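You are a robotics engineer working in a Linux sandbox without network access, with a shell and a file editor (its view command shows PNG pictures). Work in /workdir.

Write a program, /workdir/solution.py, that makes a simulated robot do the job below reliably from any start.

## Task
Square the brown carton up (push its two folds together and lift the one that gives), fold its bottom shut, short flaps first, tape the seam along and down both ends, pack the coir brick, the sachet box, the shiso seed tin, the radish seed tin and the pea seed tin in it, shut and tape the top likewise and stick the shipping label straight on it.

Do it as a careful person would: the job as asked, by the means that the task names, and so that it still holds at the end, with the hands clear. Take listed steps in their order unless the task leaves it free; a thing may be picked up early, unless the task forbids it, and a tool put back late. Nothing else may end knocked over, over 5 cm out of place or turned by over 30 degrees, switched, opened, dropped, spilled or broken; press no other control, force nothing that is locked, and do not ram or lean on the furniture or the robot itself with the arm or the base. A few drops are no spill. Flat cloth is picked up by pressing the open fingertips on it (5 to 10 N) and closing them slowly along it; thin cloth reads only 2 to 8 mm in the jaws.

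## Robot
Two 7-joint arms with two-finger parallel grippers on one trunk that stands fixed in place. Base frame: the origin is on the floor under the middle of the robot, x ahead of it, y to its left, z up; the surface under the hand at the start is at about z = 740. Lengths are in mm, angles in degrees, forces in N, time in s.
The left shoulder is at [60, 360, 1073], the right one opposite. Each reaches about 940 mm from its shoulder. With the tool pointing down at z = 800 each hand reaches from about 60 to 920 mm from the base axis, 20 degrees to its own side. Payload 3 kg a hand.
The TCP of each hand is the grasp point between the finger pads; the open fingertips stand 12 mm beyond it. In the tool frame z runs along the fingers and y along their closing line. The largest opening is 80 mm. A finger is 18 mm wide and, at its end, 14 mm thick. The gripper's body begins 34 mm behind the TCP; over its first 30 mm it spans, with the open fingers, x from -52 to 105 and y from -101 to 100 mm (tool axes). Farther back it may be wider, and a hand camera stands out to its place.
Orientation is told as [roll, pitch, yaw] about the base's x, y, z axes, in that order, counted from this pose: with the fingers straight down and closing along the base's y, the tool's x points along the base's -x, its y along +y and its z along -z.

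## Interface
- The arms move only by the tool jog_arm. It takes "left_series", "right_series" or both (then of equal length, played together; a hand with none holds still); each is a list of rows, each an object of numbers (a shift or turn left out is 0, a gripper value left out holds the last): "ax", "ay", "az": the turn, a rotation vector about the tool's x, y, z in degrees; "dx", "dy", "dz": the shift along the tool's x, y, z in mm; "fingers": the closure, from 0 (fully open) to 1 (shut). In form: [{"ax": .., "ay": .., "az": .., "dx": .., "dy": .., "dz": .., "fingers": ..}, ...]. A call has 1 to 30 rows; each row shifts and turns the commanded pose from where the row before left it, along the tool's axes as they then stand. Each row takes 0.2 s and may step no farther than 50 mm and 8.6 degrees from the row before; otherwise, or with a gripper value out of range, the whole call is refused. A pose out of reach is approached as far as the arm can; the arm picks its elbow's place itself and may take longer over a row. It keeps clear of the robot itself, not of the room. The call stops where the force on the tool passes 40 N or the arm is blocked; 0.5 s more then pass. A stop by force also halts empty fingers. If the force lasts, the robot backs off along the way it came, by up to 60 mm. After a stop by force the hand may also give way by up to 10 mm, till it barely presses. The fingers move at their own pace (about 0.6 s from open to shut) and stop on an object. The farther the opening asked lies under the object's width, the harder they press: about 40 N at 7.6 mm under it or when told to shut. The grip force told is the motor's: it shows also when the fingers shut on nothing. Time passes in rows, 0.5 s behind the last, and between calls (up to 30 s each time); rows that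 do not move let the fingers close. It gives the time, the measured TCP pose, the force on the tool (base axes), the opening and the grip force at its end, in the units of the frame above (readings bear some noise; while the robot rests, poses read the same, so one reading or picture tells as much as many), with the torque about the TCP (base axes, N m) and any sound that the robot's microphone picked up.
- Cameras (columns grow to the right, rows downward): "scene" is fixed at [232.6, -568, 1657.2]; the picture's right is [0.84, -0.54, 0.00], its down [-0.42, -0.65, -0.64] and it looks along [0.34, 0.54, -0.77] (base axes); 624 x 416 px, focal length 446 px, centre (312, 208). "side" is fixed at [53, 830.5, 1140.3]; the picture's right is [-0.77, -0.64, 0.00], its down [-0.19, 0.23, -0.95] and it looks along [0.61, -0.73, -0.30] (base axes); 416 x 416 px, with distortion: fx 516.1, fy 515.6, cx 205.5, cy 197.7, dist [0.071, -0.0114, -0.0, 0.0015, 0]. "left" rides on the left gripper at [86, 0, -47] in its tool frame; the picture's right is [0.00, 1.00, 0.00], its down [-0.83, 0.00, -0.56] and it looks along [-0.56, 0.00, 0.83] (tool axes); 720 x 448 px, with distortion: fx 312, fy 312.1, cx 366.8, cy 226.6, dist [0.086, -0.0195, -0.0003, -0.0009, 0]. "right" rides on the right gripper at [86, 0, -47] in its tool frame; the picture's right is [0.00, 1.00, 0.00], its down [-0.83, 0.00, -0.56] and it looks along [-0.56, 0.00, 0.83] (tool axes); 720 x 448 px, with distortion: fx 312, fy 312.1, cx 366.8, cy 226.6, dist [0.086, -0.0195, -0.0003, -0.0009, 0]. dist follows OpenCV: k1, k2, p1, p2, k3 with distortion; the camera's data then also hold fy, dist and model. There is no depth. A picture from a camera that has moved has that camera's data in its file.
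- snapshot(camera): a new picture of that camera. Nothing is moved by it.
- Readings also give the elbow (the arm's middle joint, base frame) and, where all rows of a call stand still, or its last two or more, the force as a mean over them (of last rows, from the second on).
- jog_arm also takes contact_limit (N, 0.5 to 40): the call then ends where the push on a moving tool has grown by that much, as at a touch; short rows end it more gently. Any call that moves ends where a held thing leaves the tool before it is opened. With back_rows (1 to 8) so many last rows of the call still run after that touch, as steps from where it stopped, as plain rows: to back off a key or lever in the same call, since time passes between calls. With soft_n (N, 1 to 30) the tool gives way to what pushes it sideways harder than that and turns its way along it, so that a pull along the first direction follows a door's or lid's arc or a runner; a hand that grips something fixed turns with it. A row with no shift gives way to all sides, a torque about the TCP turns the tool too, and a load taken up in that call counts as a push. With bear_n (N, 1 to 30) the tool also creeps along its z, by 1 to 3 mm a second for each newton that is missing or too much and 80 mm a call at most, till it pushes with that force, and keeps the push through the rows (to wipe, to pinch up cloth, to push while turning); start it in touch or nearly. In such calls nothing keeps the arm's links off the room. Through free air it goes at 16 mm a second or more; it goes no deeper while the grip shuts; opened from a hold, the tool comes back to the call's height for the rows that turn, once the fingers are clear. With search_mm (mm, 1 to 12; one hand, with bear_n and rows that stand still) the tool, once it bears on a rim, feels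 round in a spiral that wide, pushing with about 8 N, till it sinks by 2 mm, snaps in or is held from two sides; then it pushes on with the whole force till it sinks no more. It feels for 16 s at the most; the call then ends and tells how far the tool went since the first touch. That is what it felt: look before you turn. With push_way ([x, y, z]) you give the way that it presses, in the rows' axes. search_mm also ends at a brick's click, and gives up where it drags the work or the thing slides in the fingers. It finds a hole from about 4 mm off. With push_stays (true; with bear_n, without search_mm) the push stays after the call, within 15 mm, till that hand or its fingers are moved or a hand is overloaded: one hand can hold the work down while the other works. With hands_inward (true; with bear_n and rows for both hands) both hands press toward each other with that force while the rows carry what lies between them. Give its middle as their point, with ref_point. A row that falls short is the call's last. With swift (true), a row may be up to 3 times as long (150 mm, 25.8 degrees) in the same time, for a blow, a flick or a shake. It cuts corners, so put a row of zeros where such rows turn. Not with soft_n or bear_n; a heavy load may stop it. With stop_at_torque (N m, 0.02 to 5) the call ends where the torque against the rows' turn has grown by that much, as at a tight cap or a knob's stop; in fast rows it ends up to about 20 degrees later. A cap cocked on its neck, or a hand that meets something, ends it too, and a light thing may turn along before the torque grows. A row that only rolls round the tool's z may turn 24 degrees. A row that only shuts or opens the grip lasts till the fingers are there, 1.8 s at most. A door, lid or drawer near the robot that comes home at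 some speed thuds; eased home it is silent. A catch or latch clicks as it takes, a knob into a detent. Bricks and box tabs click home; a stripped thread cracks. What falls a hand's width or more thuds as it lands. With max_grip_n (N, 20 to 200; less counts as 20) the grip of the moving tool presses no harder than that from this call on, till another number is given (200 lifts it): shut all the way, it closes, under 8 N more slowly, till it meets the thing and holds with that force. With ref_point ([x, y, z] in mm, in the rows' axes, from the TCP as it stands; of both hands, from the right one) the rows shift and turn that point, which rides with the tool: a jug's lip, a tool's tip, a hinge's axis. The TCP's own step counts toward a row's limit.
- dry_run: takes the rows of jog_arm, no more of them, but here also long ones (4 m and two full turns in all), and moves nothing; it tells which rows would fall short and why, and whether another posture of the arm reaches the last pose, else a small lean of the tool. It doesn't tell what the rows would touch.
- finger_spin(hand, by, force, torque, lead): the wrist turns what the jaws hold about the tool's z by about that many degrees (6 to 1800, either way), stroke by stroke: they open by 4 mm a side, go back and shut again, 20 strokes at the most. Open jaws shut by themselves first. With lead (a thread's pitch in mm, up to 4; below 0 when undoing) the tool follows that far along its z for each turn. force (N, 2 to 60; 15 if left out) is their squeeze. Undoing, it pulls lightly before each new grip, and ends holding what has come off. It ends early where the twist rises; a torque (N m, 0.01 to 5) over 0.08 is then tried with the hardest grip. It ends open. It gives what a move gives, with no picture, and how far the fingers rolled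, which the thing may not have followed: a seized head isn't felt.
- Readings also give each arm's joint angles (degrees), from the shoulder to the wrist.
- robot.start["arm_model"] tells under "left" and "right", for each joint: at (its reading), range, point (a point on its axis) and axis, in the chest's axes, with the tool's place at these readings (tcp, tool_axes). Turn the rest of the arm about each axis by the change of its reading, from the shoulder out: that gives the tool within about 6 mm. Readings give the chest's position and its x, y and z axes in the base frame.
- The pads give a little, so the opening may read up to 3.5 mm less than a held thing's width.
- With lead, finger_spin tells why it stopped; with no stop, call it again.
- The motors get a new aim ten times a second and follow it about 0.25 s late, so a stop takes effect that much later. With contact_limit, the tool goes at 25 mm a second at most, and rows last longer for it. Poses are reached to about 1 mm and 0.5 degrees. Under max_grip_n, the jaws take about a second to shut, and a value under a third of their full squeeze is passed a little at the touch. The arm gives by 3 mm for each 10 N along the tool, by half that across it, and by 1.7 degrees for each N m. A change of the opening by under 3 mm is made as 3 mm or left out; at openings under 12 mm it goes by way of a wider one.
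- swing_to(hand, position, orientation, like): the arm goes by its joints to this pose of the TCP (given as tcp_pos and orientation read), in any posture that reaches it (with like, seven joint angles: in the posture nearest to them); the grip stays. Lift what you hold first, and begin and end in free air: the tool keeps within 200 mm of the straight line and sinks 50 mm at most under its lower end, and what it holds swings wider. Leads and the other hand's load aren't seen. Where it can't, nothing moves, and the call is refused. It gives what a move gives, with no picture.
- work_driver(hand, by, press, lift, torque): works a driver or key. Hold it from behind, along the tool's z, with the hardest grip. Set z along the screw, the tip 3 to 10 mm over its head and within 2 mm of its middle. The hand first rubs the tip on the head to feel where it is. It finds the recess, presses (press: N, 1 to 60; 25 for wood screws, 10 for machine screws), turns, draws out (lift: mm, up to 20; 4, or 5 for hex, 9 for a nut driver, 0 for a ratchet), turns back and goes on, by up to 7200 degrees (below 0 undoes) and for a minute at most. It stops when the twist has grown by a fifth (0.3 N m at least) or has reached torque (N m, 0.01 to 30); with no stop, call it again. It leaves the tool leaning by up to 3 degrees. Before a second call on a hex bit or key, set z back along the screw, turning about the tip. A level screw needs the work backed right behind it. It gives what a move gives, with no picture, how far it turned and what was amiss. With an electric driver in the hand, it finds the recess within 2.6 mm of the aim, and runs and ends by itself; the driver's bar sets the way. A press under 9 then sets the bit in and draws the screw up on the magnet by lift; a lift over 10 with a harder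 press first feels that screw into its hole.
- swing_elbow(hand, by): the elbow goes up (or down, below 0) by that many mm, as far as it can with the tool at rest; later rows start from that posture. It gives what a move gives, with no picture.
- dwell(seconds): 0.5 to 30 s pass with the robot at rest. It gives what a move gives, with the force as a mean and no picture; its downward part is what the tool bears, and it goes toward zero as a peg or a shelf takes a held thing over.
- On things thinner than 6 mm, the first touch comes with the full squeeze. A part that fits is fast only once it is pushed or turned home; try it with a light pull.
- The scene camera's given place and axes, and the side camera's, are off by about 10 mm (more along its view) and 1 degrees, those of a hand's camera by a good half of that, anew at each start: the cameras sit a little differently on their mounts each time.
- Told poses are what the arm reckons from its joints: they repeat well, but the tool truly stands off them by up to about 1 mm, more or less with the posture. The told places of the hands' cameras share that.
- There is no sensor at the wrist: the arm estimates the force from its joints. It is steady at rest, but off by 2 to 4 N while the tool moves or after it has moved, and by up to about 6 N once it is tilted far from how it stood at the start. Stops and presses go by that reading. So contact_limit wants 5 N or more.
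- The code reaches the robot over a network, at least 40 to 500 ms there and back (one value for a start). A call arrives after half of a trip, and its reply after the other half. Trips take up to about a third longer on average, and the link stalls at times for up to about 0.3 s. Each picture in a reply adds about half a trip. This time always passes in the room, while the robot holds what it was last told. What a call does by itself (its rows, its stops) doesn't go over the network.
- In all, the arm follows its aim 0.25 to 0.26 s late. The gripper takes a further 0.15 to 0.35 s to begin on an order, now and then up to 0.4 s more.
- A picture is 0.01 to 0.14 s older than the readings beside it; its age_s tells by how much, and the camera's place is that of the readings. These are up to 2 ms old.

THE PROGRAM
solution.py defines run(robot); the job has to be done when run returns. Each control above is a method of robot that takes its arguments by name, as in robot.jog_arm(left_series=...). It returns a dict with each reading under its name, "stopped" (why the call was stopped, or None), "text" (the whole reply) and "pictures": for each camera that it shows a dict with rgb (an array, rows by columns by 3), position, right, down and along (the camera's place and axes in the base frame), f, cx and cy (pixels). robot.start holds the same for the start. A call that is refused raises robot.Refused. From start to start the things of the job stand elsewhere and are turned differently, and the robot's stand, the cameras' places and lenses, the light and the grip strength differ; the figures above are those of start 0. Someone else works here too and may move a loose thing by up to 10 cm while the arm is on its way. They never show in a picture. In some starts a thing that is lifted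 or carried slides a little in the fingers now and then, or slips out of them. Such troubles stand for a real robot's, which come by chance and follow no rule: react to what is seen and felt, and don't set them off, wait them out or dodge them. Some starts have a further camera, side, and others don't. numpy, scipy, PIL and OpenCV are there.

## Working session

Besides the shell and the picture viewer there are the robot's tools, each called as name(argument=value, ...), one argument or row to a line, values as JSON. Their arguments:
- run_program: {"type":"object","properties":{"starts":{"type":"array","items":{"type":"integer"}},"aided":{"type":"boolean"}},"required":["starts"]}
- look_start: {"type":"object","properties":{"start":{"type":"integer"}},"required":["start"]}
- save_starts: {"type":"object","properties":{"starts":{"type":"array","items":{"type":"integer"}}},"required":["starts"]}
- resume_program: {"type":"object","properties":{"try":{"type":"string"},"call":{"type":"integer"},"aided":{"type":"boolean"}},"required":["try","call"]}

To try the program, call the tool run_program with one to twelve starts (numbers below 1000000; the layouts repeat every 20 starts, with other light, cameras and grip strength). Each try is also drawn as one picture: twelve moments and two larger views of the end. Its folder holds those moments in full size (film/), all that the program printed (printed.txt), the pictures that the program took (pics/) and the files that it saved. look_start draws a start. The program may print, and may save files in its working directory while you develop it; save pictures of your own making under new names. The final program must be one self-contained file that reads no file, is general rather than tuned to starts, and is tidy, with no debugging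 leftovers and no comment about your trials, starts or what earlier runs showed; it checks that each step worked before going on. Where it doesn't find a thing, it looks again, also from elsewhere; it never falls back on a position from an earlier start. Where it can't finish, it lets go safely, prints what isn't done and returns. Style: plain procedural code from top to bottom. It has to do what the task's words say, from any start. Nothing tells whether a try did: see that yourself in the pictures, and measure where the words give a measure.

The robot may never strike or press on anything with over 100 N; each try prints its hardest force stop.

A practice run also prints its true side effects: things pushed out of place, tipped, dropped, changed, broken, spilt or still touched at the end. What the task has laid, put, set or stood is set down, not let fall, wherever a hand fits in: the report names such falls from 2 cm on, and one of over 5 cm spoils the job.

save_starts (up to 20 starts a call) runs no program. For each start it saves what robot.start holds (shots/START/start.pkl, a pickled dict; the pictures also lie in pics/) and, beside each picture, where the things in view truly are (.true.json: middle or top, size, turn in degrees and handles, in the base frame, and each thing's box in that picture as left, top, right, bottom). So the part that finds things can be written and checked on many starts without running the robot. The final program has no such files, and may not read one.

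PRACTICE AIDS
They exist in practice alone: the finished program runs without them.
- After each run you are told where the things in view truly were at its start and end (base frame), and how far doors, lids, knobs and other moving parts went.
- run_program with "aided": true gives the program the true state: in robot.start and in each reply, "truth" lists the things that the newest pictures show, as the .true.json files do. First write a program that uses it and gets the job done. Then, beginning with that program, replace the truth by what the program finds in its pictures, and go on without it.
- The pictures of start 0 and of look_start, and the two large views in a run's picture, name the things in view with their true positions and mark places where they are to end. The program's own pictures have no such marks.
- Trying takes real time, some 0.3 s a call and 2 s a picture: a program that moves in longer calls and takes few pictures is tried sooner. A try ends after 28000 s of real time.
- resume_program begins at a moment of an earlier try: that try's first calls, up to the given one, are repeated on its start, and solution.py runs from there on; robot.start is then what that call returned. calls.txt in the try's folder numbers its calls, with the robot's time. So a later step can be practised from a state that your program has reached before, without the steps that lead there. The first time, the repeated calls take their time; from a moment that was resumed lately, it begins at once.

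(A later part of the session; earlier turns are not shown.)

```bash
cd /workdir/dev; cat src/pack.py
```

```text
# ---------------------------------------------------------------- packing

# Each good's width and height; its middle's place in the carton as it is let go; how far it leans then, so that the gripper
# passes over the end wall; how far the gripper is pitched, so that its camera passes over the long wall; how deep it is held.
GOODS = {
    'coir brick': (52, 34, V(22.5, 26, 775), 18, 22, 12),
    'sachet box': (48, 30, V(-26, 33.5, 780.5), 10.5, 16, 8),
    'shiso seed tin': (54, 40, V(-19, -49, 778), 14, 22, 12),
    'radish seed tin': (54, 40, V(0, 43, 801), 0, 15, 17),
    'pea seed tin': (54, 40, V(0, -15, 804), 0, 15, 17),
}


def shows_in_carton(name, view):
    """Whether a picture shows a patch of a good's colour inside the carton."""
    grid = plan_grid(V(0, 0, 785), 100, 2)[:, 15:-15] @ Rz(S['heading']).T + S['centre']
    return 4 * (sample(likeness(view, LOOKS[name]['colour']) * view['seen'], project(view, grid)) > 0.5).sum() > 400


def on_its_side(name):
    """The look of a good that has tipped over about its y axis."""
    size, height = GOODS[name][:2]
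    parts = [TIN_BAND] if 'tin' in name else [part - V(0, 0, height / 2) for part in LOOKS[name]['parts']]
    return rigid(LOOKS[name]['colour'], 0.9, 90, *[part @ Ry(90).T + V(0, 0, size / 2) for part in parts], height=ground)


def stand_up(name, figures, views):
    """Pushes a good that lies on its side over by its upper edge; a tin from the end at which its lid shows."""
    base, size = ground(*figures[:2]), GOODS[name][0]
    lid = disc(0, 0, 25.3, 24.2) @ Ry(90).T + V(0, 0, size / 2)
    heading = max(figures[2] + V(0, 180), key=lambda heading: coverage(laid([lid], *figures[:2], heading, base), views, LOOKS[name]['colour']))
    good = flat(V(*figures[:2], base + size + 6), heading)
    way = [within(good, (V(x, 0, up), Rz(nearest(0, -heading, 90)) @ DOWN)) for x, up in ((50, 150), (50, 0), (-15, 0), (-15, 150))]
    ready('left', way)
    go('left', way[1], opening=0, mm=20)
    go('left', way[2], mm=4)
    go('left', way[3])
    S['at'][name] = V(*within(good, flat(V(-45, 0, 0), 0))[0][:2], nearest(heading, 0, 180))


def look_for_stray(name):
    """Looks for a good that has left the fingers: in the carton, then round where it was lost, then on the board."""
    ready('left', [looking_at('left', S['centre'], VIEWPOINTS[-1])])
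    if shows_in_carton(name, snap('left')):
        return S['packed'].add(name)
    upside_down = rigid(LOOKS[name]['colour'], 0.33, 0, TIN_BAND + V(0, 0, 25.3), height=ground)
    S['upturned'].pop(name, None)
    for guess in (S['at'][name], S['at']['picking board']):
        views = look_round({'left': guess})['left']
        upright, tipped, upturned = (locate(look, guess, views, 250) for look in (LOOKS[name], on_its_side(name), upside_down))
        if tipped[0] > max(upright[0], FITS):
            return stand_up(name, tipped[1], views)
        if upright[0] > FITS:
            S['at'][name] = upright[1]
            return
        if upturned[0] > FITS and 'tin' in name:
            S['at'][name], S['upturned'][name] = upturned[1], upside_down
            return
    raise Trouble('the %s has fallen out of sight' % name)


def tin_heading(name, at, wanted):
    """The heading nearest to the wanted one at which the fingers pass between a tin and the others."""
    def finger_room(heading):
        fingers = at[:2] + np.outer((43, -43), (-sind(heading), cosd(heading)))
        others = [S['at'][other][:2] for other in GOODS if other != name and other not in S['packed']]
        return min([np.linalg.norm(fingers - other, axis=1).min() for other in others] + [44])

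    return max(range(-80, 81, 5), key=lambda heading: finger_room(heading) - 0.01 * abs(heading - wanted))


def pack(name):
    """Takes a good with the left hand and sets it down in its place in the carton."""
    size, height, slot, lean, pitch, bite = GOODS[name]
    box = flat(find_carton()[0], S['heading'] - S['skew'] + 180)
    facing = -90 if slot[1] > 0 or not lean else 90
    grip = place(Ry(pitch) @ DOWN, V(0, 0, 12), V(0, 0, height / 2 - bite))
    drop = within(box, within((slot, Ry(-np.sign(slot[0]) * lean) @ Rz(facing)), grip))
    over = shifted(drop, box[1] @ V(0, -8 * np.sign(slot[1]) * bool(lean), 150))
    yaw = nearest(heading_of(box) + facing, 0, 360)

    def way_for(good):
        heading = tin_heading(name, good, yaw) if 'tin' in name else nearest(good[2] + 90, yaw / 2, 180)
        pick = within(flat(V(*good[:2], ground(*good[:2]) + height / 2), heading), grip)
        return [raised(pick, 170), raised(pick, 110), pick, raised(pick, 150), over, drop]

    pick, *to_carton = approach('left', name, size + 18, way_for)[2:5]
    make_sure_of_carton()
    S['astray'].add(name)
    take('left', name, pick, size)
    follow('left', to_carton)
    go('left', raised(over, -100), mm=20)
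    go('left', raised(drop, 38), drop, mm=4, contact_limit=7)
    settle()
    if S['left'][0][2] > drop[0][2] + 15 or abs(width('left') - size) > 5:
        raise Trouble('the %s did not reach its place' % name)
    release('left', size + 5)
    settle()
    go('left', shifted(drop, box[1] @ V(-np.sign(slot[0]) * 30 * sind(lean), 0, 30)), mm=8)
    go('left', over)
    if name in S['upturned'] or shows_in_carton(name, snap('left')):
        S['packed'].add(name)


def pack_goods():
    def get_in(name):
        if name in S['astray']:
            look_for_stray(name)
        if name not in S['packed']:
            pack(name)

    for name in GOODS:
        achieve(lambda: name in S['packed'], lambda: get_in(name))
```

```bash
cd /workdir/dev/src; cat core.py arm.py
```

```text
"""Makes up a flat carton, tapes its bottom, packs five goods in it, tapes its top and labels it."""
from contextlib import suppress

import cv2
import numpy as np
from scipy.optimize import least_squares
from scipy.spatial.transform import Rotation as Rot

TABLE = 740.0
SHELF_HEIGHT = 1378.0  # of the lamp under the shelf that overhangs the back of the table
HANDS = ('left', 'right')
SIDE = {'left': 1, 'right': -1}
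OTHER = {'left': 'right', 'right': 'left'}
DOWN = np.diag([-1.0, 1.0, -1.0])  # tool axes with the fingers straight down

S = {}  # the robot, its latest reply, the commanded poses and what has been found


class Trouble(Exception):
    """A try did not work out."""


class Failure(Exception):
    """A step did not work out in several tries."""


# ---------------------------------------------------------------- geometry

def V(*a):
    return np.array(a, float)


def unit(v):
    return np.array(v, float) / np.linalg.norm(v)


def sind(a):
    return np.sin(np.radians(a))


def cosd(a):
    return np.cos(np.radians(a))


def Rx(a):
    return Rot.from_euler('x', a, degrees=True).as_matrix()


def Ry(a):
    return Rot.from_euler('y', a, degrees=True).as_matrix()


def Rz(a):
    return Rot.from_euler('z', a, degrees=True).as_matrix()


def angles_of(R):
    """Roll, pitch and yaw."""
    yaw = np.degrees(np.arctan2(R[1, 0], R[0, 0]))
    rest = Rz(-yaw) @ R
    return np.degrees([np.arctan2(-rest[1, 2], rest[1, 1]), np.arctan2(-rest[2, 0], rest[0, 0])]).tolist() + [float(yaw)]


def nearest(angle, to, period):
    """The same angle, give or take whole periods, as near as can be to another."""
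    return angle - period * np.round((angle - to) / period)


def frame(z, x):
    """Axes with this z and with their x as near as can be to that one."""
    z = unit(z)
    x = unit(x - z * np.dot(x, z))
    return np.column_stack([x, np.cross(z, x), z])


def place(R, on_tool, at):
    """The pose with tool axes R that puts a point of the tool at a place."""
    return at - R @ on_tool, R


def within(base, pose):
    """A pose given in the axes of another one, told in the base frame."""
    return base[0] + base[1] @ pose[0], base[1] @ pose[1]


def flat(at, heading):
    return np.array(at, float), Rz(heading)


def lying_at(figures, height=0):
    """The pose of a thing whose figures are x, y and heading."""
    return flat(V(*figures[:2], height), figures[2])


def heading_of(pose):
    return angles_of(pose[1])[2]


def shifted(pose, by):
    return pose[0] + by, pose[1]


def raised(pose, by):
    return shifted(pose, V(0, 0, by))


def turn_between(a, b):
    return Rot.from_matrix(a[1].T @ b[1]).as_rotvec()


def between(a, b, t):
    return a[0] + (b[0] - a[0]) * t, a[1] @ Rot.from_rotvec(turn_between(a, b) * t).as_matrix()


def fractions(a, b, mm, deg):
    """Even steps from pose a to pose b, none longer than mm or deg."""
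    n = max(np.linalg.norm(b[0] - a[0]) / mm, np.degrees(np.linalg.norm(turn_between(a, b))) / deg, 1)
    return np.arange(1, np.ceil(n) + 1) / np.ceil(n)


# ---------------------------------------------------------------- moving

def act(control, **arguments):
    try:
        S['reply'] = getattr(S['robot'], control)(**arguments)
    except S['robot'].Refused as refusal:
        raise Trouble(refusal)
    return S['reply']


def pose_of(hand):
    turn = Rot.from_euler('xyz', S['reply'][hand + '_orientation'], degrees=True)
    return np.array(S['reply'][hand + '_tcp_pos'], float), turn.as_matrix() @ DOWN


def force(hand):
    return np.array(S['reply'][hand + '_force'], float)


def width(hand):
    return S['reply'][hand + '_gripper_width']


def joints(hand):
    return np.array(S['reply'][hand + '_joint angles'], float)


def row(a, b):
    shift, turn = a[1].T @ (b[0] - a[0]), np.degrees(turn_between(a, b))
    return dict(zip(('dx', 'dy', 'dz', 'ax', 'ay', 'az'), map(float, [*shift, *turn])))


def move(ways, mm=40, deg=8, opening=None, **options):
    """Takes each hand in ways through its list of poses, all in step. Tells whether a touch ended the move."""
    poses = {hand: [S[hand]] for hand in ways}
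    for aims in zip(*ways.values()):
        legs = {hand: (poses[hand][-1], aim) for hand, aim in zip(ways, aims)}
        steps = max((fractions(*leg, mm, deg) for leg in legs.values()), key=len)
        for hand, leg in legs.items():
            poses[hand] += [between(*leg, t) for t in steps]
    rows = {hand: [row(a, b) for a, b in zip(way, way[1:])] for hand, way in poses.items()}
    if opening is not None:
        for hand in rows:
            rows[hand][0]['fingers'] = 1 - opening / 80
    count = min(map(len, rows.values()))
    batch = int(np.ceil(count / np.ceil(count / 30)))
    for i in range(0, count, batch):
        reply = act('jog_arm', **{hand + '_series': rows[hand][i:i + batch] for hand in rows}, **options)
        if reply['stopped'] or 'out of reach' in reply['text']:
            for hand in ways:
                S[hand] = pose_of(hand)
            if reply['stopped'] and 'contact_limit' in options and 'left the tool' not in reply['stopped']:
                return True
            raise Trouble(reply['stopped'] or 'a hand fell short of its aim')
    for hand, way in poses.items():
        S[hand] = way[-1]
    return False


def go(hand, *poses, **options):
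    return move({hand: poses}, **options)


def both(pairs, **options):
    """Takes the two hands through a list of (left, right) poses."""
    return move(dict(zip(HANDS, zip(*pairs))), **options)


def set_opening(hands, opening):
    act('jog_arm', **{hand + '_series': [{'fingers': 1 - opening / 80}] for hand in hands})


def settle():
    act('jog_arm', left_series=[{}] * 3, right_series=[{}] * 3)


# ---------------------------------------------------------------- postures

GRIPPER = [V(0, 0, -240), V(0, 0, -150), V(0, 65, -70), V(0, -65, -70), V(60, 0, -65), V(0, 0, -35)]  # balls that cover a hand


def chain(hand, q):
    """TCP places, tool axes, joint points and joint axes of an arm, for many sets of joint angles at once."""
    model, chest = S['model'][hand], S['chest']
    turn, offset = np.tile(np.eye(3), (len(q), 1, 1)), np.zeros((len(q), 3))
    points, axes = [], []
    for i in range(7):
        point, axis = model['point'][i] + chest, unit(model['axis'][i])
        points.append(turn @ point + offset)
        axes.append(turn @ axis)
        turn = turn @ Rot.from_rotvec(np.radians(q[:, i:i + 1] - model['at'][i]) * axis).as_matrix()
        offset = points[-1] - turn @ point
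    return turn @ (model['tcp'] + chest) + offset, turn @ np.transpose(model['tool_axes']), np.stack(points, 1), np.stack(axes, 1)


def solve(hand, pose, q, rounds, bounded=False):
    """Moves the joint angles to a pose by least steps, as the arm does. Gives them, what each set misses by and how far it is from singular."""
    low, high = np.transpose(S['model'][hand]['range'])
    for _ in range(rounds):
        p, R, points, axes = chain(hand, q)
        miss = np.hstack([(pose[0] - p) / 300, Rot.from_matrix(pose[1] @ R.transpose(0, 2, 1)).as_rotvec()])
        J = np.concatenate([np.cross(axes, (p[:, None] - points) / 300), axes], 2)
        step = J @ np.linalg.solve(J.transpose(0, 2, 1) @ J + 1e-3 * np.eye(6), miss[..., None])
        q = q + np.degrees(np.clip(step[..., 0], -0.4, 0.4))
        if bounded:
            q = np.clip(q, low, high)
    return q, np.linalg.norm(miss, axis=1) * 300, np.linalg.svd(J, compute_uv=False)[:, -1]


def limbs(hand, q):
    """Centres of balls, about 60 mm in radius, that cover the arm (eight), the gripper and what it holds."""
    p, R, points, _ = chain(hand, q)
    shoulder, elbow, wrist = points[:, 1], points[:, 3], points[:, 4]
    upper = [shoulder + (elbow - shoulder) * t for t in (0.5, 1)]
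    fore = [elbow + (wrist - elbow) * t for t in (0.25, 0.5, 0.75, 1)]
    tool = [p + R @ at for at in GRIPPER + S['load'][hand]]
    return np.stack(upper + fore + tool, 1)


def leeway(hand, q, other):
    """Degrees to each joint's limit, then half the mm to the mast, the other arm's column, the table, the shelf and the other arm."""
    low, high = np.transpose(S['model'][hand]['range'])
    balls = limbs(hand, q)
    x, y, z = balls.transpose(2, 0, 1)
    mast = np.hypot(x + 150, y) - 110
    column = np.sqrt((x - 60) ** 2 + (y + SIDE[hand] * 360) ** 2 + np.maximum(z - 1100, 0) ** 2) - 170
    table = np.minimum(z[:, :6].min(1) - 110, z[:, 6:8].min(1) - 85) - TABLE
    shelf = np.hypot(np.maximum(S['shelf'] - x, 0), np.maximum(SHELF_HEIGHT - z, 0)) - 62
    stays = np.allclose(other[0], S[OTHER[hand]][0])
    others = limbs(OTHER[hand], joints(OTHER[hand])[None])[0] if stays else other[0] + GRIPPER @ other[1].T
    apart = np.linalg.norm(balls[:, :6, None] - others, axis=3).min((1, 2)) - 135
    return np.column_stack([np.minimum(q - low, high - q), np.column_stack([mast.min(1), column.min(1), table, shelf.min(1), apart]) / 2])


def postures(hand, poses, others, q=None):
    """Follows a list of poses from many postures, while the other hand follows another. Gives the joint angles along the way and each posture's least leeway."""
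    if q is None:
        low, high = np.transpose(S['model'][hand]['range'])
        q = low + (high - low) * np.random.default_rng(0).uniform(0.1, 0.9, (200, 7))
        q = solve(hand, poses[0], q, 30, bounded=True)[0]
    way, least = [], np.full((len(q), 13), 999.0)
    legs = zip(poses, poses[1:], others, others[1:])
    for pose, other in [(poses[0], others[0])] + [(between(a, b, t), between(c, d, t)) for a, b, c, d in legs for t in fractions(a, b, 50, 10)]:
        q, miss, regular = solve(hand, pose, q, 4)
        way.append(q)
        least = np.minimum(least, np.column_stack([leeway(hand, q, other), np.where(miss < 3, 120 * regular - 8, -99)]))
    return np.stack(way, 1), least


def room(hand, q):
    """Half the mm that each posture keeps from the carton, the leaflet, the low things and the other arm."""
    other = OTHER[hand]
    balls = limbs(hand, q)
    x, y, z = balls.transpose(2, 0, 1)
    carton = np.hypot(np.maximum(np.hypot(x - S['centre'][0], y - S['centre'][1]) - 140, 0), np.maximum(z - 995, 0))
    leaflet = np.hypot(np.maximum(S['shelf'] + 150 - x, 0), np.maximum(z - 1005, 0))
    apart = np.linalg.norm(balls[:, :, None] - limbs(other, joints(other)[None])[0], axis=3).min((1, 2))
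    return np.minimum.reduce([carton.min(1) - 50, leaflet.min(1) - 50, z.min(1) - 880, apart - 130]) / 2


def swing_leeway(hand, start, ends):
    """The least leeway on the way by the joints between one posture and each of many."""
    stages = [start + (ends - start) * t for t in np.linspace(0, 1, 17)[1:-1]]
    return np.min([np.minimum(room(hand, q), leeway(hand, q, S[OTHER[hand]])[:, 7:].min(1)) for q in stages], 0)


def swing(hand, q):
    """Takes an arm to a posture along the straight way of its joints, in short swings. Tells whether it got there."""
    start = joints(hand)
    count = int(np.ceil(abs(q - start).max() / 45))
    for step in np.linspace(start, q, count + 1)[1:]:
        p, R = (part[0] for part in chain(hand, step[None])[:2])
        turn = angles_of(R @ DOWN)
        try:
            stopped = act('swing_to', hand=hand, position=p.tolist(), orientation=turn, like=step.tolist())['stopped']
        except Trouble:
            continue
        S[hand] = pose_of(hand)
        if stopped:
            raise Trouble(stopped)
        if abs(joints(hand) - step).max() > 60:
            break
    return abs(joints(hand) - q).max() < 25


def swings_to(hand, q, seed):
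    """The postures to pass on the way to posture q, in one swing or two, and the least leeway on that way."""
    now = joints(hand)
    single = swing_leeway(hand, now, q[None])[0]
    if single > 12 and not seed:
        return [q], single
    low, high = np.transpose(S['model'][hand]['range'])
    detours = np.random.default_rng(seed).normal(0, 22, (400, 7))
    halts = np.clip((now + q) / 2 + detours, low + 15, high - 15)
    least = np.minimum(swing_leeway(hand, now, halts), swing_leeway(hand, q, halts))
    best = np.argmax(np.minimum(least, 15) - 0.05 * np.linalg.norm(detours, axis=1))
    return ([halts[best], q], least[best]) if seed or least[best] > single + 3 else ([q], single)


def aside(hand, pose):
    """The same pose, high up and on the hand's own side of the carton, where it may turn freely."""
    x, y, z = pose[0]
    return V(np.clip(x, 440 + 60 * max(pose[1][0, 2], 0), 620), S['centre'][1] + SIDE[hand] * max(SIDE[hand] * (y - S['centre'][1]), 250), max(z, 1030)), pose[1]


def withdraw(*hands):
    ways = {hand: [aside(hand, S[hand])] for hand in hands if np.linalg.norm(aside(hand, S[hand])[0] - S[hand][0]) > 30}
    if ways:
        move(ways)


def prepare(hand, poses, others):
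    """Brings a hand to the side of the first of these poses, in a posture from which it can follow them all."""
    poses = [aside(hand, poses[0]), *poses, aside(hand, poses[-1])]
    others = [aside(OTHER[hand], others[0]), *others, aside(OTHER[hand], others[-1])]
    for attempt in range(4):
        now = joints(hand)
        direct = postures(hand, [S[hand]] + poses, others[:1] + others, now[None])[1].min()
        if direct > 12:
            break
        way, least = postures(hand, poses, others)
        first, along = way[:, 0], least.min(1)
        merit = np.minimum(along, 20) - 0.012 * abs(first - now).sum(1)
        plans = []
        for i in np.argsort(-merit):
            if along[i] > direct + 2 and len(plans) < 5 and all(abs(first[i] - plan[1][-1]).max() > 25 for plan in plans):
                halts, free = swings_to(hand, first[i], attempt)
                plans.append((min(merit[i], free + 5) - len(halts), halts, free))
        if not plans:
            break
        merit, halts, free = max(plans, key=lambda plan: plan[0])
        if free > -10 and all(swing(hand, q) for q in halts):
            break
    go(hand, poses[0])


def get_ready(ways):
    """Brings each hand in ways through free air to the first of its poses, so that it can follow them all."""
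    withdraw(*ways)
    for hand, poses in ways.items():
        prepare(hand, poses, ways.get(OTHER[hand], [S[OTHER[hand]]] * len(poses)))
    move({hand: poses[:1] for hand, poses in ways.items()})


def ready(hand, poses):
    get_ready({hand: poses})


def ready_both(pairs):
    get_ready(dict(zip(HANDS, zip(*pairs))))
```

```bash
cd /workdir/dev/src; cat see.py fit.py shapes.py find.py
```

```text
# ---------------------------------------------------------------- pictures

def develop(hand, picture):
    """A hand camera's picture, freed of distortion, with the camera as told and a mask of what the fingers leave in view."""
    K = np.array([[picture['f'], 0, picture['cx']], [0, picture.get('fy', picture['f']), picture['cy']], [0, 0, 1]], float)
    size = picture['rgb'].shape[1::-1]
    maps = cv2.initUndistortRectifyMap(K, V(*picture.get('dist', [0] * 5)), None, K, size, cv2.CV_32FC1)
    axes = Rot.from_matrix(np.column_stack([picture['right'], picture['down'], picture['along']])).as_matrix()
    view = dict(hand=hand, K=K, camera=(V(*picture['position']), axes), likeness={})
    view['rgb'] = cv2.remap(picture['rgb'].astype(np.float32), *maps, cv2.INTER_CUBIC)
    view['seen'] = cv2.remap(np.ones(size[::-1], np.float32), *maps, cv2.INTER_NEAREST)
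    (at, R), half = pose_of(hand), width(hand) / 2
    for side in (1, -1):
        finger = [at + R @ V(x, side * (half + y), z) for x in (-13, 13) for y, z in ((-4, 16), (22, 16), (-4, -34), (44, -34))]
        cv2.fillConvexPoly(view['seen'], cv2.convexHull(project(view, finger).astype(np.int32)), 0)
    view['seen'] = cv2.erode(view['seen'], np.ones((7, 7)), borderValue=0)
    return view


def snap(hand):
    return corrected(develop(hand, S['robot'].snapshot(camera=hand)['pictures'][hand]), S['camera error'][hand])


def corrected(view, error):
    """The same picture, with its camera shifted and turned by six figures."""
    return dict(view, camera=within(view['camera'], (error[:3], Rot.from_rotvec(np.radians(error[3:])).as_matrix())))


def project(view, points):
    at, axes = view['camera']
    ray = (np.asarray(points) - at) @ axes @ view['K'].T
    return ray[..., :2] / np.maximum(ray[..., 2:], 10)


def sample(image, pixels):
    """The image's values at a two-dimensional array of pixel places, and 0 outside it."""
    return cv2.remap(image, pixels.astype(np.float32), None, cv2.INTER_LINEAR)


def plan_grid(centre, reach, step):
    """A level grid of points round a place, laid out as seen from above."""
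    offsets = np.arange(-reach, reach + step / 2, step)
    x, y = np.meshgrid(offsets, offsets, indexing='ij')
    return centre + np.dstack([x, y, 0 * x])


# ---------------------------------------------------------------- finding shapes in pictures

# Ranges of hue (degrees), saturation and brightness, with the table's grey taken as neutral and 1.
COLOURS = {
    'card': ((17, 46), (0.22, 2), (0.1, 9)),
    'coir': ((12, 28), (0.45, 2), (0.1, 1.25)),
    'yellow': ((40, 64), (0.27, 2), (0.7, 9)),
    'purple': ((-68, -20), (0.13, 2), (0.2, 9)),
    'red': ((-15, 11), (0.18, 2), (0.3, 9)),
    'green': ((78, 140), (0.14, 2), (0.2, 9)),
    'white': ((-999, 999), (-1, 0.24), (1.28, 9)),
    'pale': ((-999, 999), (-1, 0.14), (1.25, 9)),
}


def likeness(view, colour):
    """How well each pixel matches a colour, from 0 to 1."""
    if colour not in view['likeness']:
        balanced = np.maximum(cv2.GaussianBlur(view['rgb'], (0, 0), 0.8), 1) / S['grey'][view['hand']]
        hue, saturation, brightness = cv2.split(cv2.cvtColor(balanced.astype(np.float32), cv2.COLOR_RGB2HSV))
        ranges = zip(((hue + 100) % 360 - 100, saturation, brightness), COLOURS[colour], (6, 0.1, 0.3))
        view['likeness'][colour] = np.prod([np.clip(np.minimum(value - low, high - value) / blur + 0.5, 0, 1) for value, (low, high), blur in ranges], 0)
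    return view['likeness'][colour]


def outline(parts, view):
    """Points along the visible outline of some convex parts, each as a blend of their corners, and the outward direction at each."""
    corners = project(view, np.concatenate(parts)).clip(-2000, 2000)
    solid, unity = np.zeros_like(view['seen']), np.eye(len(corners))
    blends, normals, first = [], [], 0
    for part in parts:
        hull = first + cv2.convexHull(corners[first:first + len(part)].astype(np.float32), returnPoints=False)[:, 0]
        cv2.fillConvexPoly(solid, np.int32(corners[hull] * 16), 1, shift=4)
        first += len(part)
        for a, b in zip(hull, np.roll(hull, -1)):
            (dx, dy), length = corners[b] - corners[a], np.linalg.norm(corners[b] - corners[a])
            count = int(length / 4 + 0.6)
            blends += [unity[a] + (unity[b] - unity[a]) * (k + 0.5) / count for k in range(count)]
            normals += [(dy / length, -dx / length)] * count if count else []
    blends, normals = np.reshape(blends, (-1, len(corners))), np.reshape(normals, (-1, 2))
    pixels = project(view, blends @ np.concatenate(parts))
    outer = sample(solid, (pixels + 3 * normals)[None])[0] < 0.1
    visible = outer & (sample(view['seen'], pixels[None])[0] > 0.9)
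    return blends[visible], normals[visible], pixels[visible], outer.sum()


def edges(parts, view, colour, reach):
    """Where the thing's colour ends near each point of its outline, and how clear an edge that is."""
    blends, normals, pixels, whole = outline(parts, view)
    steps = np.arange(-reach - 3, reach + 3.1, 0.5)
    lines = np.vstack([pixels[:, None] + normals[:, None] * steps[:, None], np.zeros((1, len(steps), 2))])
    alike, rgb = sample(likeness(view, colour), lines)[:-1], sample(view['rgb'], lines)[:-1]
    drop = np.maximum(alike[:, :-12] + alike[:, 1:-11] - alike[:, 11:-1] - alike[:, 12:], 0) / 2
    contrast = np.linalg.norm(rgb[:, 4:-8] - rgb[:, 8:-4], axis=2) * (sample(view['seen'], lines)[:-1, 6:-6] > 0.9)
    strength = contrast * (drop > 0.3)
    best = np.argmax(np.sqrt(strength) * drop / (1 + (steps[6:-6] / reach) ** 2), 1)
    near = (abs(np.arange(strength.shape[1]) - best[:, None]) <= 3) * strength ** 3 + 1e-9
    offset = near @ steps[6:-6] / near.sum(1)
    rows = np.arange(len(best))
    return blends, normals, pixels + normals * offset[:, None], drop[rows, best] * (strength[rows, best] > 4), whole


def fit_all(things, guesses, views, camera_spread=np.zeros(6)):
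    """Fits the outlines of things to the pictures. Gives their figures, the camera's error and the share of outline that lies on edges."""
    guess, spread = np.concatenate([*guesses, np.zeros(6)]), np.concatenate([*(thing['spread'] for thing in things), camera_spread])
    cuts, change = np.cumsum([len(figures) for figures in guesses]), np.zeros(len(guess))

    def scene(change):
        *figures, error = np.split(guess + change * spread, cuts)
        cameras = [corrected(view, error) for view in views]
        return [(parts, view, colour) for parts, colour in [(t['shape'](*f), t['colour']) for t, f in zip(things, figures)] for view in cameras]

    def misses(change):
        return np.concatenate([((project(view, blends @ np.concatenate(parts)) - pixels) * normals).sum(1)
                               for (parts, view, _), (blends, normals, pixels, *_) in zip(scene(change), found)])

    for reach in (16, 12, 8, 5, 3, 2):
        found = [edges(*sight, reach) for sight in scene(change)]
        clear, miss = np.concatenate([edge[3] for edge in found]), misses(change)
        slopes = np.column_stack([misses(change + 0.01 * step) - miss if step @ spread else 0 * miss for step in np.eye(len(guess))]) / 0.01
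        step = np.zeros(len(guess))
        for scale in np.geomspace(reach, 0.2 * reach + 0.3, 6):
            weighted = slopes.T * clear / (1 + ((miss + slopes @ step) / scale) ** 2) ** 2
            step = -np.linalg.solve(weighted @ slopes + 4 * np.eye(len(guess)), weighted @ miss + 4 * change)
        change += step
    on_edges = ((abs(miss + slopes @ step) < 1.3) & (clear > 0)).sum()
    *figures, error = np.split(guess + change * spread, cuts)
    return figures, error, on_edges / max(len(miss), 0.6 * sum(edge[4] for edge in found), 1)


def fit(thing, guess, views):
    figures, _, share = fit_all([thing], [guess], views)
    return share / thing['clear'], figures[0]


def likely_places(thing, guess, views, reach, turn):
    """The few places and headings within reach at which a thing falls on its colour and its surroundings do not."""
    offsets = plan_grid(V(0, 0, 0), reach, max(reach / 30, 4)).reshape(-1, 3)
    rng, scores, moves = np.random.default_rng(0), [], []

    def share(points):
        pixels = [project(view, points + offsets[:, None]) for view in views]
        seen = sum(sample(view['seen'], px).mean(1) for view, px in zip(views, pixels))
        return sum(sample(likeness(view, thing['colour']) * view['seen'], px).mean(1) for view, px in zip(views, pixels)) / (seen + 0.3)

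    for by in np.linspace(-turn, turn, 2 * int(np.ceil(turn / 12)) + 1):
        parts = thing['shape'](*guess[:2], guess[2] + by, *guess[3:])
        inside = np.concatenate([rng.dirichlet(np.full(len(part), 1.5 / len(part)), 120 // len(parts)) @ part for part in parts])
        rim = np.concatenate([(part + np.roll(part, k, 0)) / 2 for part in parts for k in (0, 2)])
        scores.append(share(inside) - 0.8 * share(rim + 0.5 * (rim - rim.mean(0))))
        moves.append(offsets + V(0, 0, by))
    scores, moves, best = np.concatenate(scores), np.concatenate(moves), []
    for _ in range(6):
        best.append(moves[np.argmax(scores)])
        scores[np.linalg.norm(moves - best[-1], axis=1) < 27] = -1
    return [guess + np.pad(by, (0, len(guess) - 3)) for by in best]


def locate(thing, guess, views, reach=130):
    """Finds a thing near where it is guessed to be. Gives how well it fits, near 1 if well, and its figures: x, y, heading and any more."""
    fits = [fit(thing, guess, views)]
    if fits[0][0] < 0.8:
        fits += [fit(thing, start, views) for start in likely_places(thing, guess, views, reach, thing['turn'])]
    return fit(thing, max(fits, key=lambda result: result[0])[1], views)


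# ---------------------------------------------------------------- the shapes of things, as lists of convex parts

HALF_LENGTH, HALF_WIDTH = 113.75, 78.5  # of the carton, outside
TOPS = {'bottom up': 918.75, 'upright': 845.5}  # the height of the carton's face that is on top
BOARD_TOP, GUN_MIDDLE, FEEDER_TOP = 746.0, 769.0, 815.0


def block(xs, ys, zs):
    return np.array([(x, y, z) for x in xs for y in ys for z in zs], float)


def disc(x, y, z, radius):
    return np.array([(x + radius * cosd(a), y + radius * sind(a), z) for a in range(0, 360, 15)])


def laid(parts, x, y, heading, z=0):
    turn = Rz(heading).T
    return [part @ turn + V(x, y, z) for part in parts]


def off_board(points):
    """How far points lie outside the picking board's rim."""
    middle, axes = lying_at(S['at']['picking board'])
    return (abs((points - middle) @ axes)[..., :2] - V(95, 140)).max(-1)


def ground(x, y):
    """The height of what a good stands on there."""
    return TABLE if 'picking board' in S['at'] and off_board(V(x, y, 0)) > 0 else BOARD_TOP


def rigid(colour, clear, turn, *parts, height=lambda x, y: 0):
    """A thing of one colour that lies level; clear is the share of its outline that stands out, turn how far it may be turned."""
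    def shape(x, y, heading):
        return laid(parts, x, y, heading, height(x, y))
    return dict(shape=shape, parts=parts, colour=colour, clear=clear, turn=turn, spread=V(20, 20, 10))


def tube_shape(x, y, heading, lean):
    """The opened carton, lying on an end wall with its long walls leaning. x and y are those of its middle at height 900."""
    parts = [block((-50.5, 50.5), (-78.5, 78.5), (0, 226)), block((-126.5, 126.5), (-78.5, 78.5), (4, 222)), block((-123, 123), (-73, 73), (0, 226))]
    slant = np.array([(1, 0, 0), (0, 1, 0), (0, sind(lean), cosd(lean))])
    return laid([part @ slant + V(0, (TABLE - 900) * slant[2, 1] / slant[2, 2], TABLE) for part in parts], x, y, heading)


def standing(top):
    """The standing carton, its end walls skewed by shear, with the angles of the two long flaps and the two short ones on top."""
    def shape(x, y, heading, shear, *flaps):
        parts = [block((-112, 112), (-78, 78), (TABLE - 0.5, top))]
        for angle, turn, (hinge, drop, half) in zip(flaps, (90, -90, 180, 0), [(77, 1.75, 107.5)] * 2 + [(112, 5.75, 72)] * 2):
            parts.append((block((-1.75, 1.75), (-half, half), (0, 75)) @ Ry(-angle).T + V(hinge, 0, top - drop)) @ Rz(turn).T)
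        return laid([part + np.outer(part[:, 1], V(sind(shear), 0, 0)) for part in parts], x, y, heading)
    return dict(shape=shape, colour='card', clear=0.9, turn=36, spread=V(20, 20, 10, 3, 15, 15, 15, 15))


LABEL = block((-50.3, 50.3), (-38.3, 38.3), (0,))
COIR_END = np.vstack([block((-25.7, 25.7), (24, 49.7), (33,)), block((-25.7, 25.7), (49.7,), (0.5,))])  # what shows beside the paper band
TIN_BAND = np.vstack([disc(0, 0, z, 26.7) for z in (-12.3, 12.3)])  # the coloured part of a tin's side
LOOKS = {
    'flat': rigid('card', 0.85, 36, block((-50.5, 50.5), (-182, 184), (741, 747)), block((-126.5, 126.5), (-179, 35), (744, 752)),
                  block((-123.5, 123.5), (35, 181), (744, 749))),
    'tube': dict(shape=tube_shape, colour='card', clear=0.8, turn=36, spread=V(20, 20, 10, 10)),
    'bottom up': standing(TOPS['bottom up']),
    'on end': rigid('card', 0.85, 36, block((-89.5, 89.5), (-78, 78), (TABLE, 966))),
    'upright': standing(TOPS['upright']),
    'picking board': rigid('pale', 0.75, 90, block((-95, 95), (-140, 140), (744, BOARD_TOP))),
    'coir brick': rigid('coir', 0.8, 90, COIR_END, COIR_END * V(1, -1, 1), height=ground),
    'sachet box': rigid('yellow', 0.95, 90, block((-23.8, 23.8), (-42.3, 42.3), (0, 29.5)), height=ground),
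    'shiso seed tin': rigid('purple', 0.9, 0, disc(0, 0, 40, 24.2), height=ground),
    'radish seed tin': rigid('red', 0.9, 0, disc(0, 0, 40, 24.2), height=ground),
    'pea seed tin': rigid('green', 0.9, 0, disc(0, 0, 40, 24.2), height=ground),
    'tape gun': rigid('red', 0.95, 72, block((-152.5, -22.5), (-28, -7), (754.5, 783)), disc(36.4, 9.6, 794, 38)),
    'label': rigid('white', 0.95, 36, LABEL + V(0, 0, FEEDER_TOP)),
}


# ---------------------------------------------------------------- looking for things

FITS = 0.6  # a thing counts as found where it fits better than this
VIEWPOINTS = [(V(-120, 0, 290), 0), (V(-10, 110, 270), -70), (V(-190, 40, 240), -15), (V(-10, -110, 270), 70), (V(30, 0, 290), 0)]


def looking_at(hand, target, viewpoint):
    """The pose in which a hand's camera looks at a place from a viewpoint: an offset from it, and a heading."""
    offset, heading = viewpoint[0] * V(1, SIDE[hand], 1), viewpoint[1] * SIDE[hand]
    target = np.clip(V(*target[:2], 770), V(420, -480, 0), V(580, 450, 999))
    return place(frame(-offset, Rz(heading) @ V(-1, 0, 0)) @ Ry(34.2), V(86, 0, -47), target + offset)


def look_round(targets):
    """Takes pictures from all the viewpoints round each hand's target."""
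    ways = {hand: [looking_at(hand, target, viewpoint) for viewpoint in VIEWPOINTS] for hand, target in targets.items()}
    get_ready(ways)
    views = {hand: [] for hand in ways}
    for k in range(len(VIEWPOINTS)):
        move({hand: [way[k]] for hand, way in ways.items()})
        for hand in ways:
            views[hand].append(snap(hand))
    return views


def find(hand, name, guess, views, reach=130):
    """Finds a thing in these pictures or else in new ones from elsewhere, and notes where it is."""
    look = S['upturned'].get(name, LOOKS[name])
    quality, figures = locate(look, guess, views, reach)
    for viewpoint in VIEWPOINTS:
        if quality < FITS:
            ready(hand, [looking_at(hand, guess, viewpoint)])
            quality, figures = locate(look, guess, [snap(hand)], 250)
    if quality < FITS:
        raise Trouble('the %s is not to be seen' % name)
    S['at'][name] = figures


def approach(hand, name, opening, way_for):
    """Brings a hand through the first two poses of a way that depends on where a thing is, till it is seen there. Gives the way."""
    for _ in range(4):
        was = S['at'][name]
        ready(hand, way_for(was))
        go(hand, way_for(was)[1], opening=opening)
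        settle()
        there = S['reply']
        find(hand, name, was, [snap(hand)])
        if S['reply'] is there and (abs(S['at'][name] - was) < 8).all():
            return way_for(S['at'][name])
    raise Trouble('the %s does not stay in its place' % name)


def table_grey(views, middle):
    grid = plan_grid(V(*middle[:2], TABLE), 220, 10)
    return np.median(np.concatenate([sample(view['rgb'], project(view, grid))[sample(view['seen'], project(view, grid)) > 0.9] for view in views]), 0)


def calibrate(hand, names, guess, views):
    """Learns how a hand's camera is off, from the things that show clearly in its views. Gives the views corrected."""
    S['grey'][hand] = table_grey(views, guess)
    found = [(LOOKS[name], *locate(LOOKS[name], S['at'].get(name, guess), views[:1], 160)) for name in names]
    things, guesses = zip((LOOKS['flat'], carton_guess('flat')), *[(thing, figures) for thing, quality, figures in found if quality > FITS])
    _, S['camera error'][hand], share = fit_all(things, guesses, views, V(5, 5, 7, 0.6, 0.6, 0.6))
    if share < 0.3 or len(things) < 2:
        raise Trouble('the views of the %s camera do not agree' % hand)
    return [corrected(view, S['camera error'][hand]) for view in views]


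def survey():
    """Looks at both sides of the table from all round, calibrates the hands' cameras and finds the things."""
    middles = {hand: V(540, 370 * SIDE[hand], 0) for hand in HANDS}
    S['at'], S['camera error'] = {}, {hand: np.zeros(6) for hand in HANDS}
    ready_both([[looking_at(hand, middles[hand], (V(-150, 0, 310), 0)) for hand in HANDS]])
    set_opening(HANDS, 80)
    first = {hand: [snap(hand)] for hand in HANDS}
    S['grey'] = {hand: table_grey(first[hand], middles[hand]) for hand in HANDS}
    middles['left'] = np.median([locate(LOOKS[name], middles['left'], first['left'], 250)[1] for name in GOODS], 0) * V(1, 1, 0)
    find('right', 'tape gun', middles['right'], first['right'], 250)
    find('right', 'label', S['at']['tape gun'] * V(1, 1, 0) + V(25, -175, 0), first['right'], 75)
    middles['right'], S['shelf'] = (S['at']['tape gun'] + S['at']['label']) / 2, S['at']['label'][0] + 45
    views = look_round(middles)
    find_carton()
    for hand, names in ('left', list(GOODS)), ('right', ['tape gun', 'label']):
        views[hand] = calibrate(hand, names, middles[hand], views[hand])
        for name in names:
            find(hand, name, S['at'].get(name, middles[hand]), views[hand], 160)
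    find('left', 'picking board', np.mean([S['at'][name] for name in GOODS], 0) * V(1, 1, 0) + V(0, 0, S['at']['sachet box'][2]), views['left'], 60)
    x, gun = S['at']['label'][0], clear_of_feeder(S['at']['tape gun'], 3)
    S['spot'], S['seen at'] = V(np.clip(550, x - 100, x + 15), gun[1] + 272, 0), None


def carton_guess(form):
    return V(*S['centre'][:2], S['heading'], S['skew'], *S['flaps'])[:len(LOOKS[form]['spread'])]


def coverage(parts, views, colour):
    """The pixels of a colour that the parts cover, less those of other colours."""
    total = 0
    for view in views:
        solid = np.zeros_like(view['seen'])
        for part in parts:
            cv2.fillConvexPoly(solid, cv2.convexHull(np.int32(project(view, part).clip(-2000, 2000) * 16)), 1, shift=4)
        total += np.vdot(solid * view['seen'], likeness(view, colour) - 0.5)
    return total


def locate_carton(form, views, reach):
    """Finds the carton in one of its forms, and tries every angle for each flap on its top."""
    _, figures = locate(LOOKS[form], carton_guess(form), views, reach)
    for k in range(4, len(figures)):
        trials = [np.where(np.arange(8) == k, angle, figures) for angle in [figures[k], *range(-90, 91, 6)]]
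        scores = [coverage(LOOKS[form]['shape'](*trial), views, 'card') for trial in trials]
        if max(scores) > scores[0] + 150:
            figures = trials[np.argmax(scores)]
    return *fit(LOOKS[form], figures, views), form


def find_carton(*new_forms):
    """Gives the carton's pose. If a hand has moved since it was last seen, looks for it with both, in its last form or a new one."""
    for shift, reach in ((-20, 130), (-80, 250), (30, 250)):
        if S['seen at'] is not S['reply']:
            ready_both([[(S['centre'] + V(shift, 230 * SIDE[hand], 1075), Rx(-20 * SIDE[hand]) @ Rz(-90 * SIDE[hand]) @ DOWN) for hand in HANDS]])
            set_opening(['left'] if S['pinching'] else HANDS, 80)
            S['views'] = [snap(hand) for hand in HANDS]
            quality, figures, form = max((locate_carton(form, S['views'], reach) for form in {S['form'], *new_forms}), key=lambda found: found[0])
            if quality > FITS:
                x, y, heading, skew, *flaps = np.pad(figures, (0, 8 - len(figures)))
                S.update(centre=V(x, y, 0), heading=nearest(heading, -5, 180), skew=skew, flaps=np.minimum(flaps, 90), form=form, top=TOPS.get(form))
                S['seen at'] = S['reply']
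    if S['seen at'] is not S['reply']:
        raise Trouble('the carton is not to be seen')
    return flat(S['centre'], S['heading'])


def has_form(form):
    find_carton(form)
    return S['form'] == form


def make_sure_of_carton():
    """Looks from where the hands are whether someone has moved the carton."""
    guess = carton_guess(S['form'])
    quality, figures = locate(LOOKS[S['form']], guess, [snap(hand) for hand in HANDS])
    if quality > 0.5 and np.linalg.norm(figures[:2] - guess[:2]) > 12:
        raise Trouble('the carton has been moved')
```

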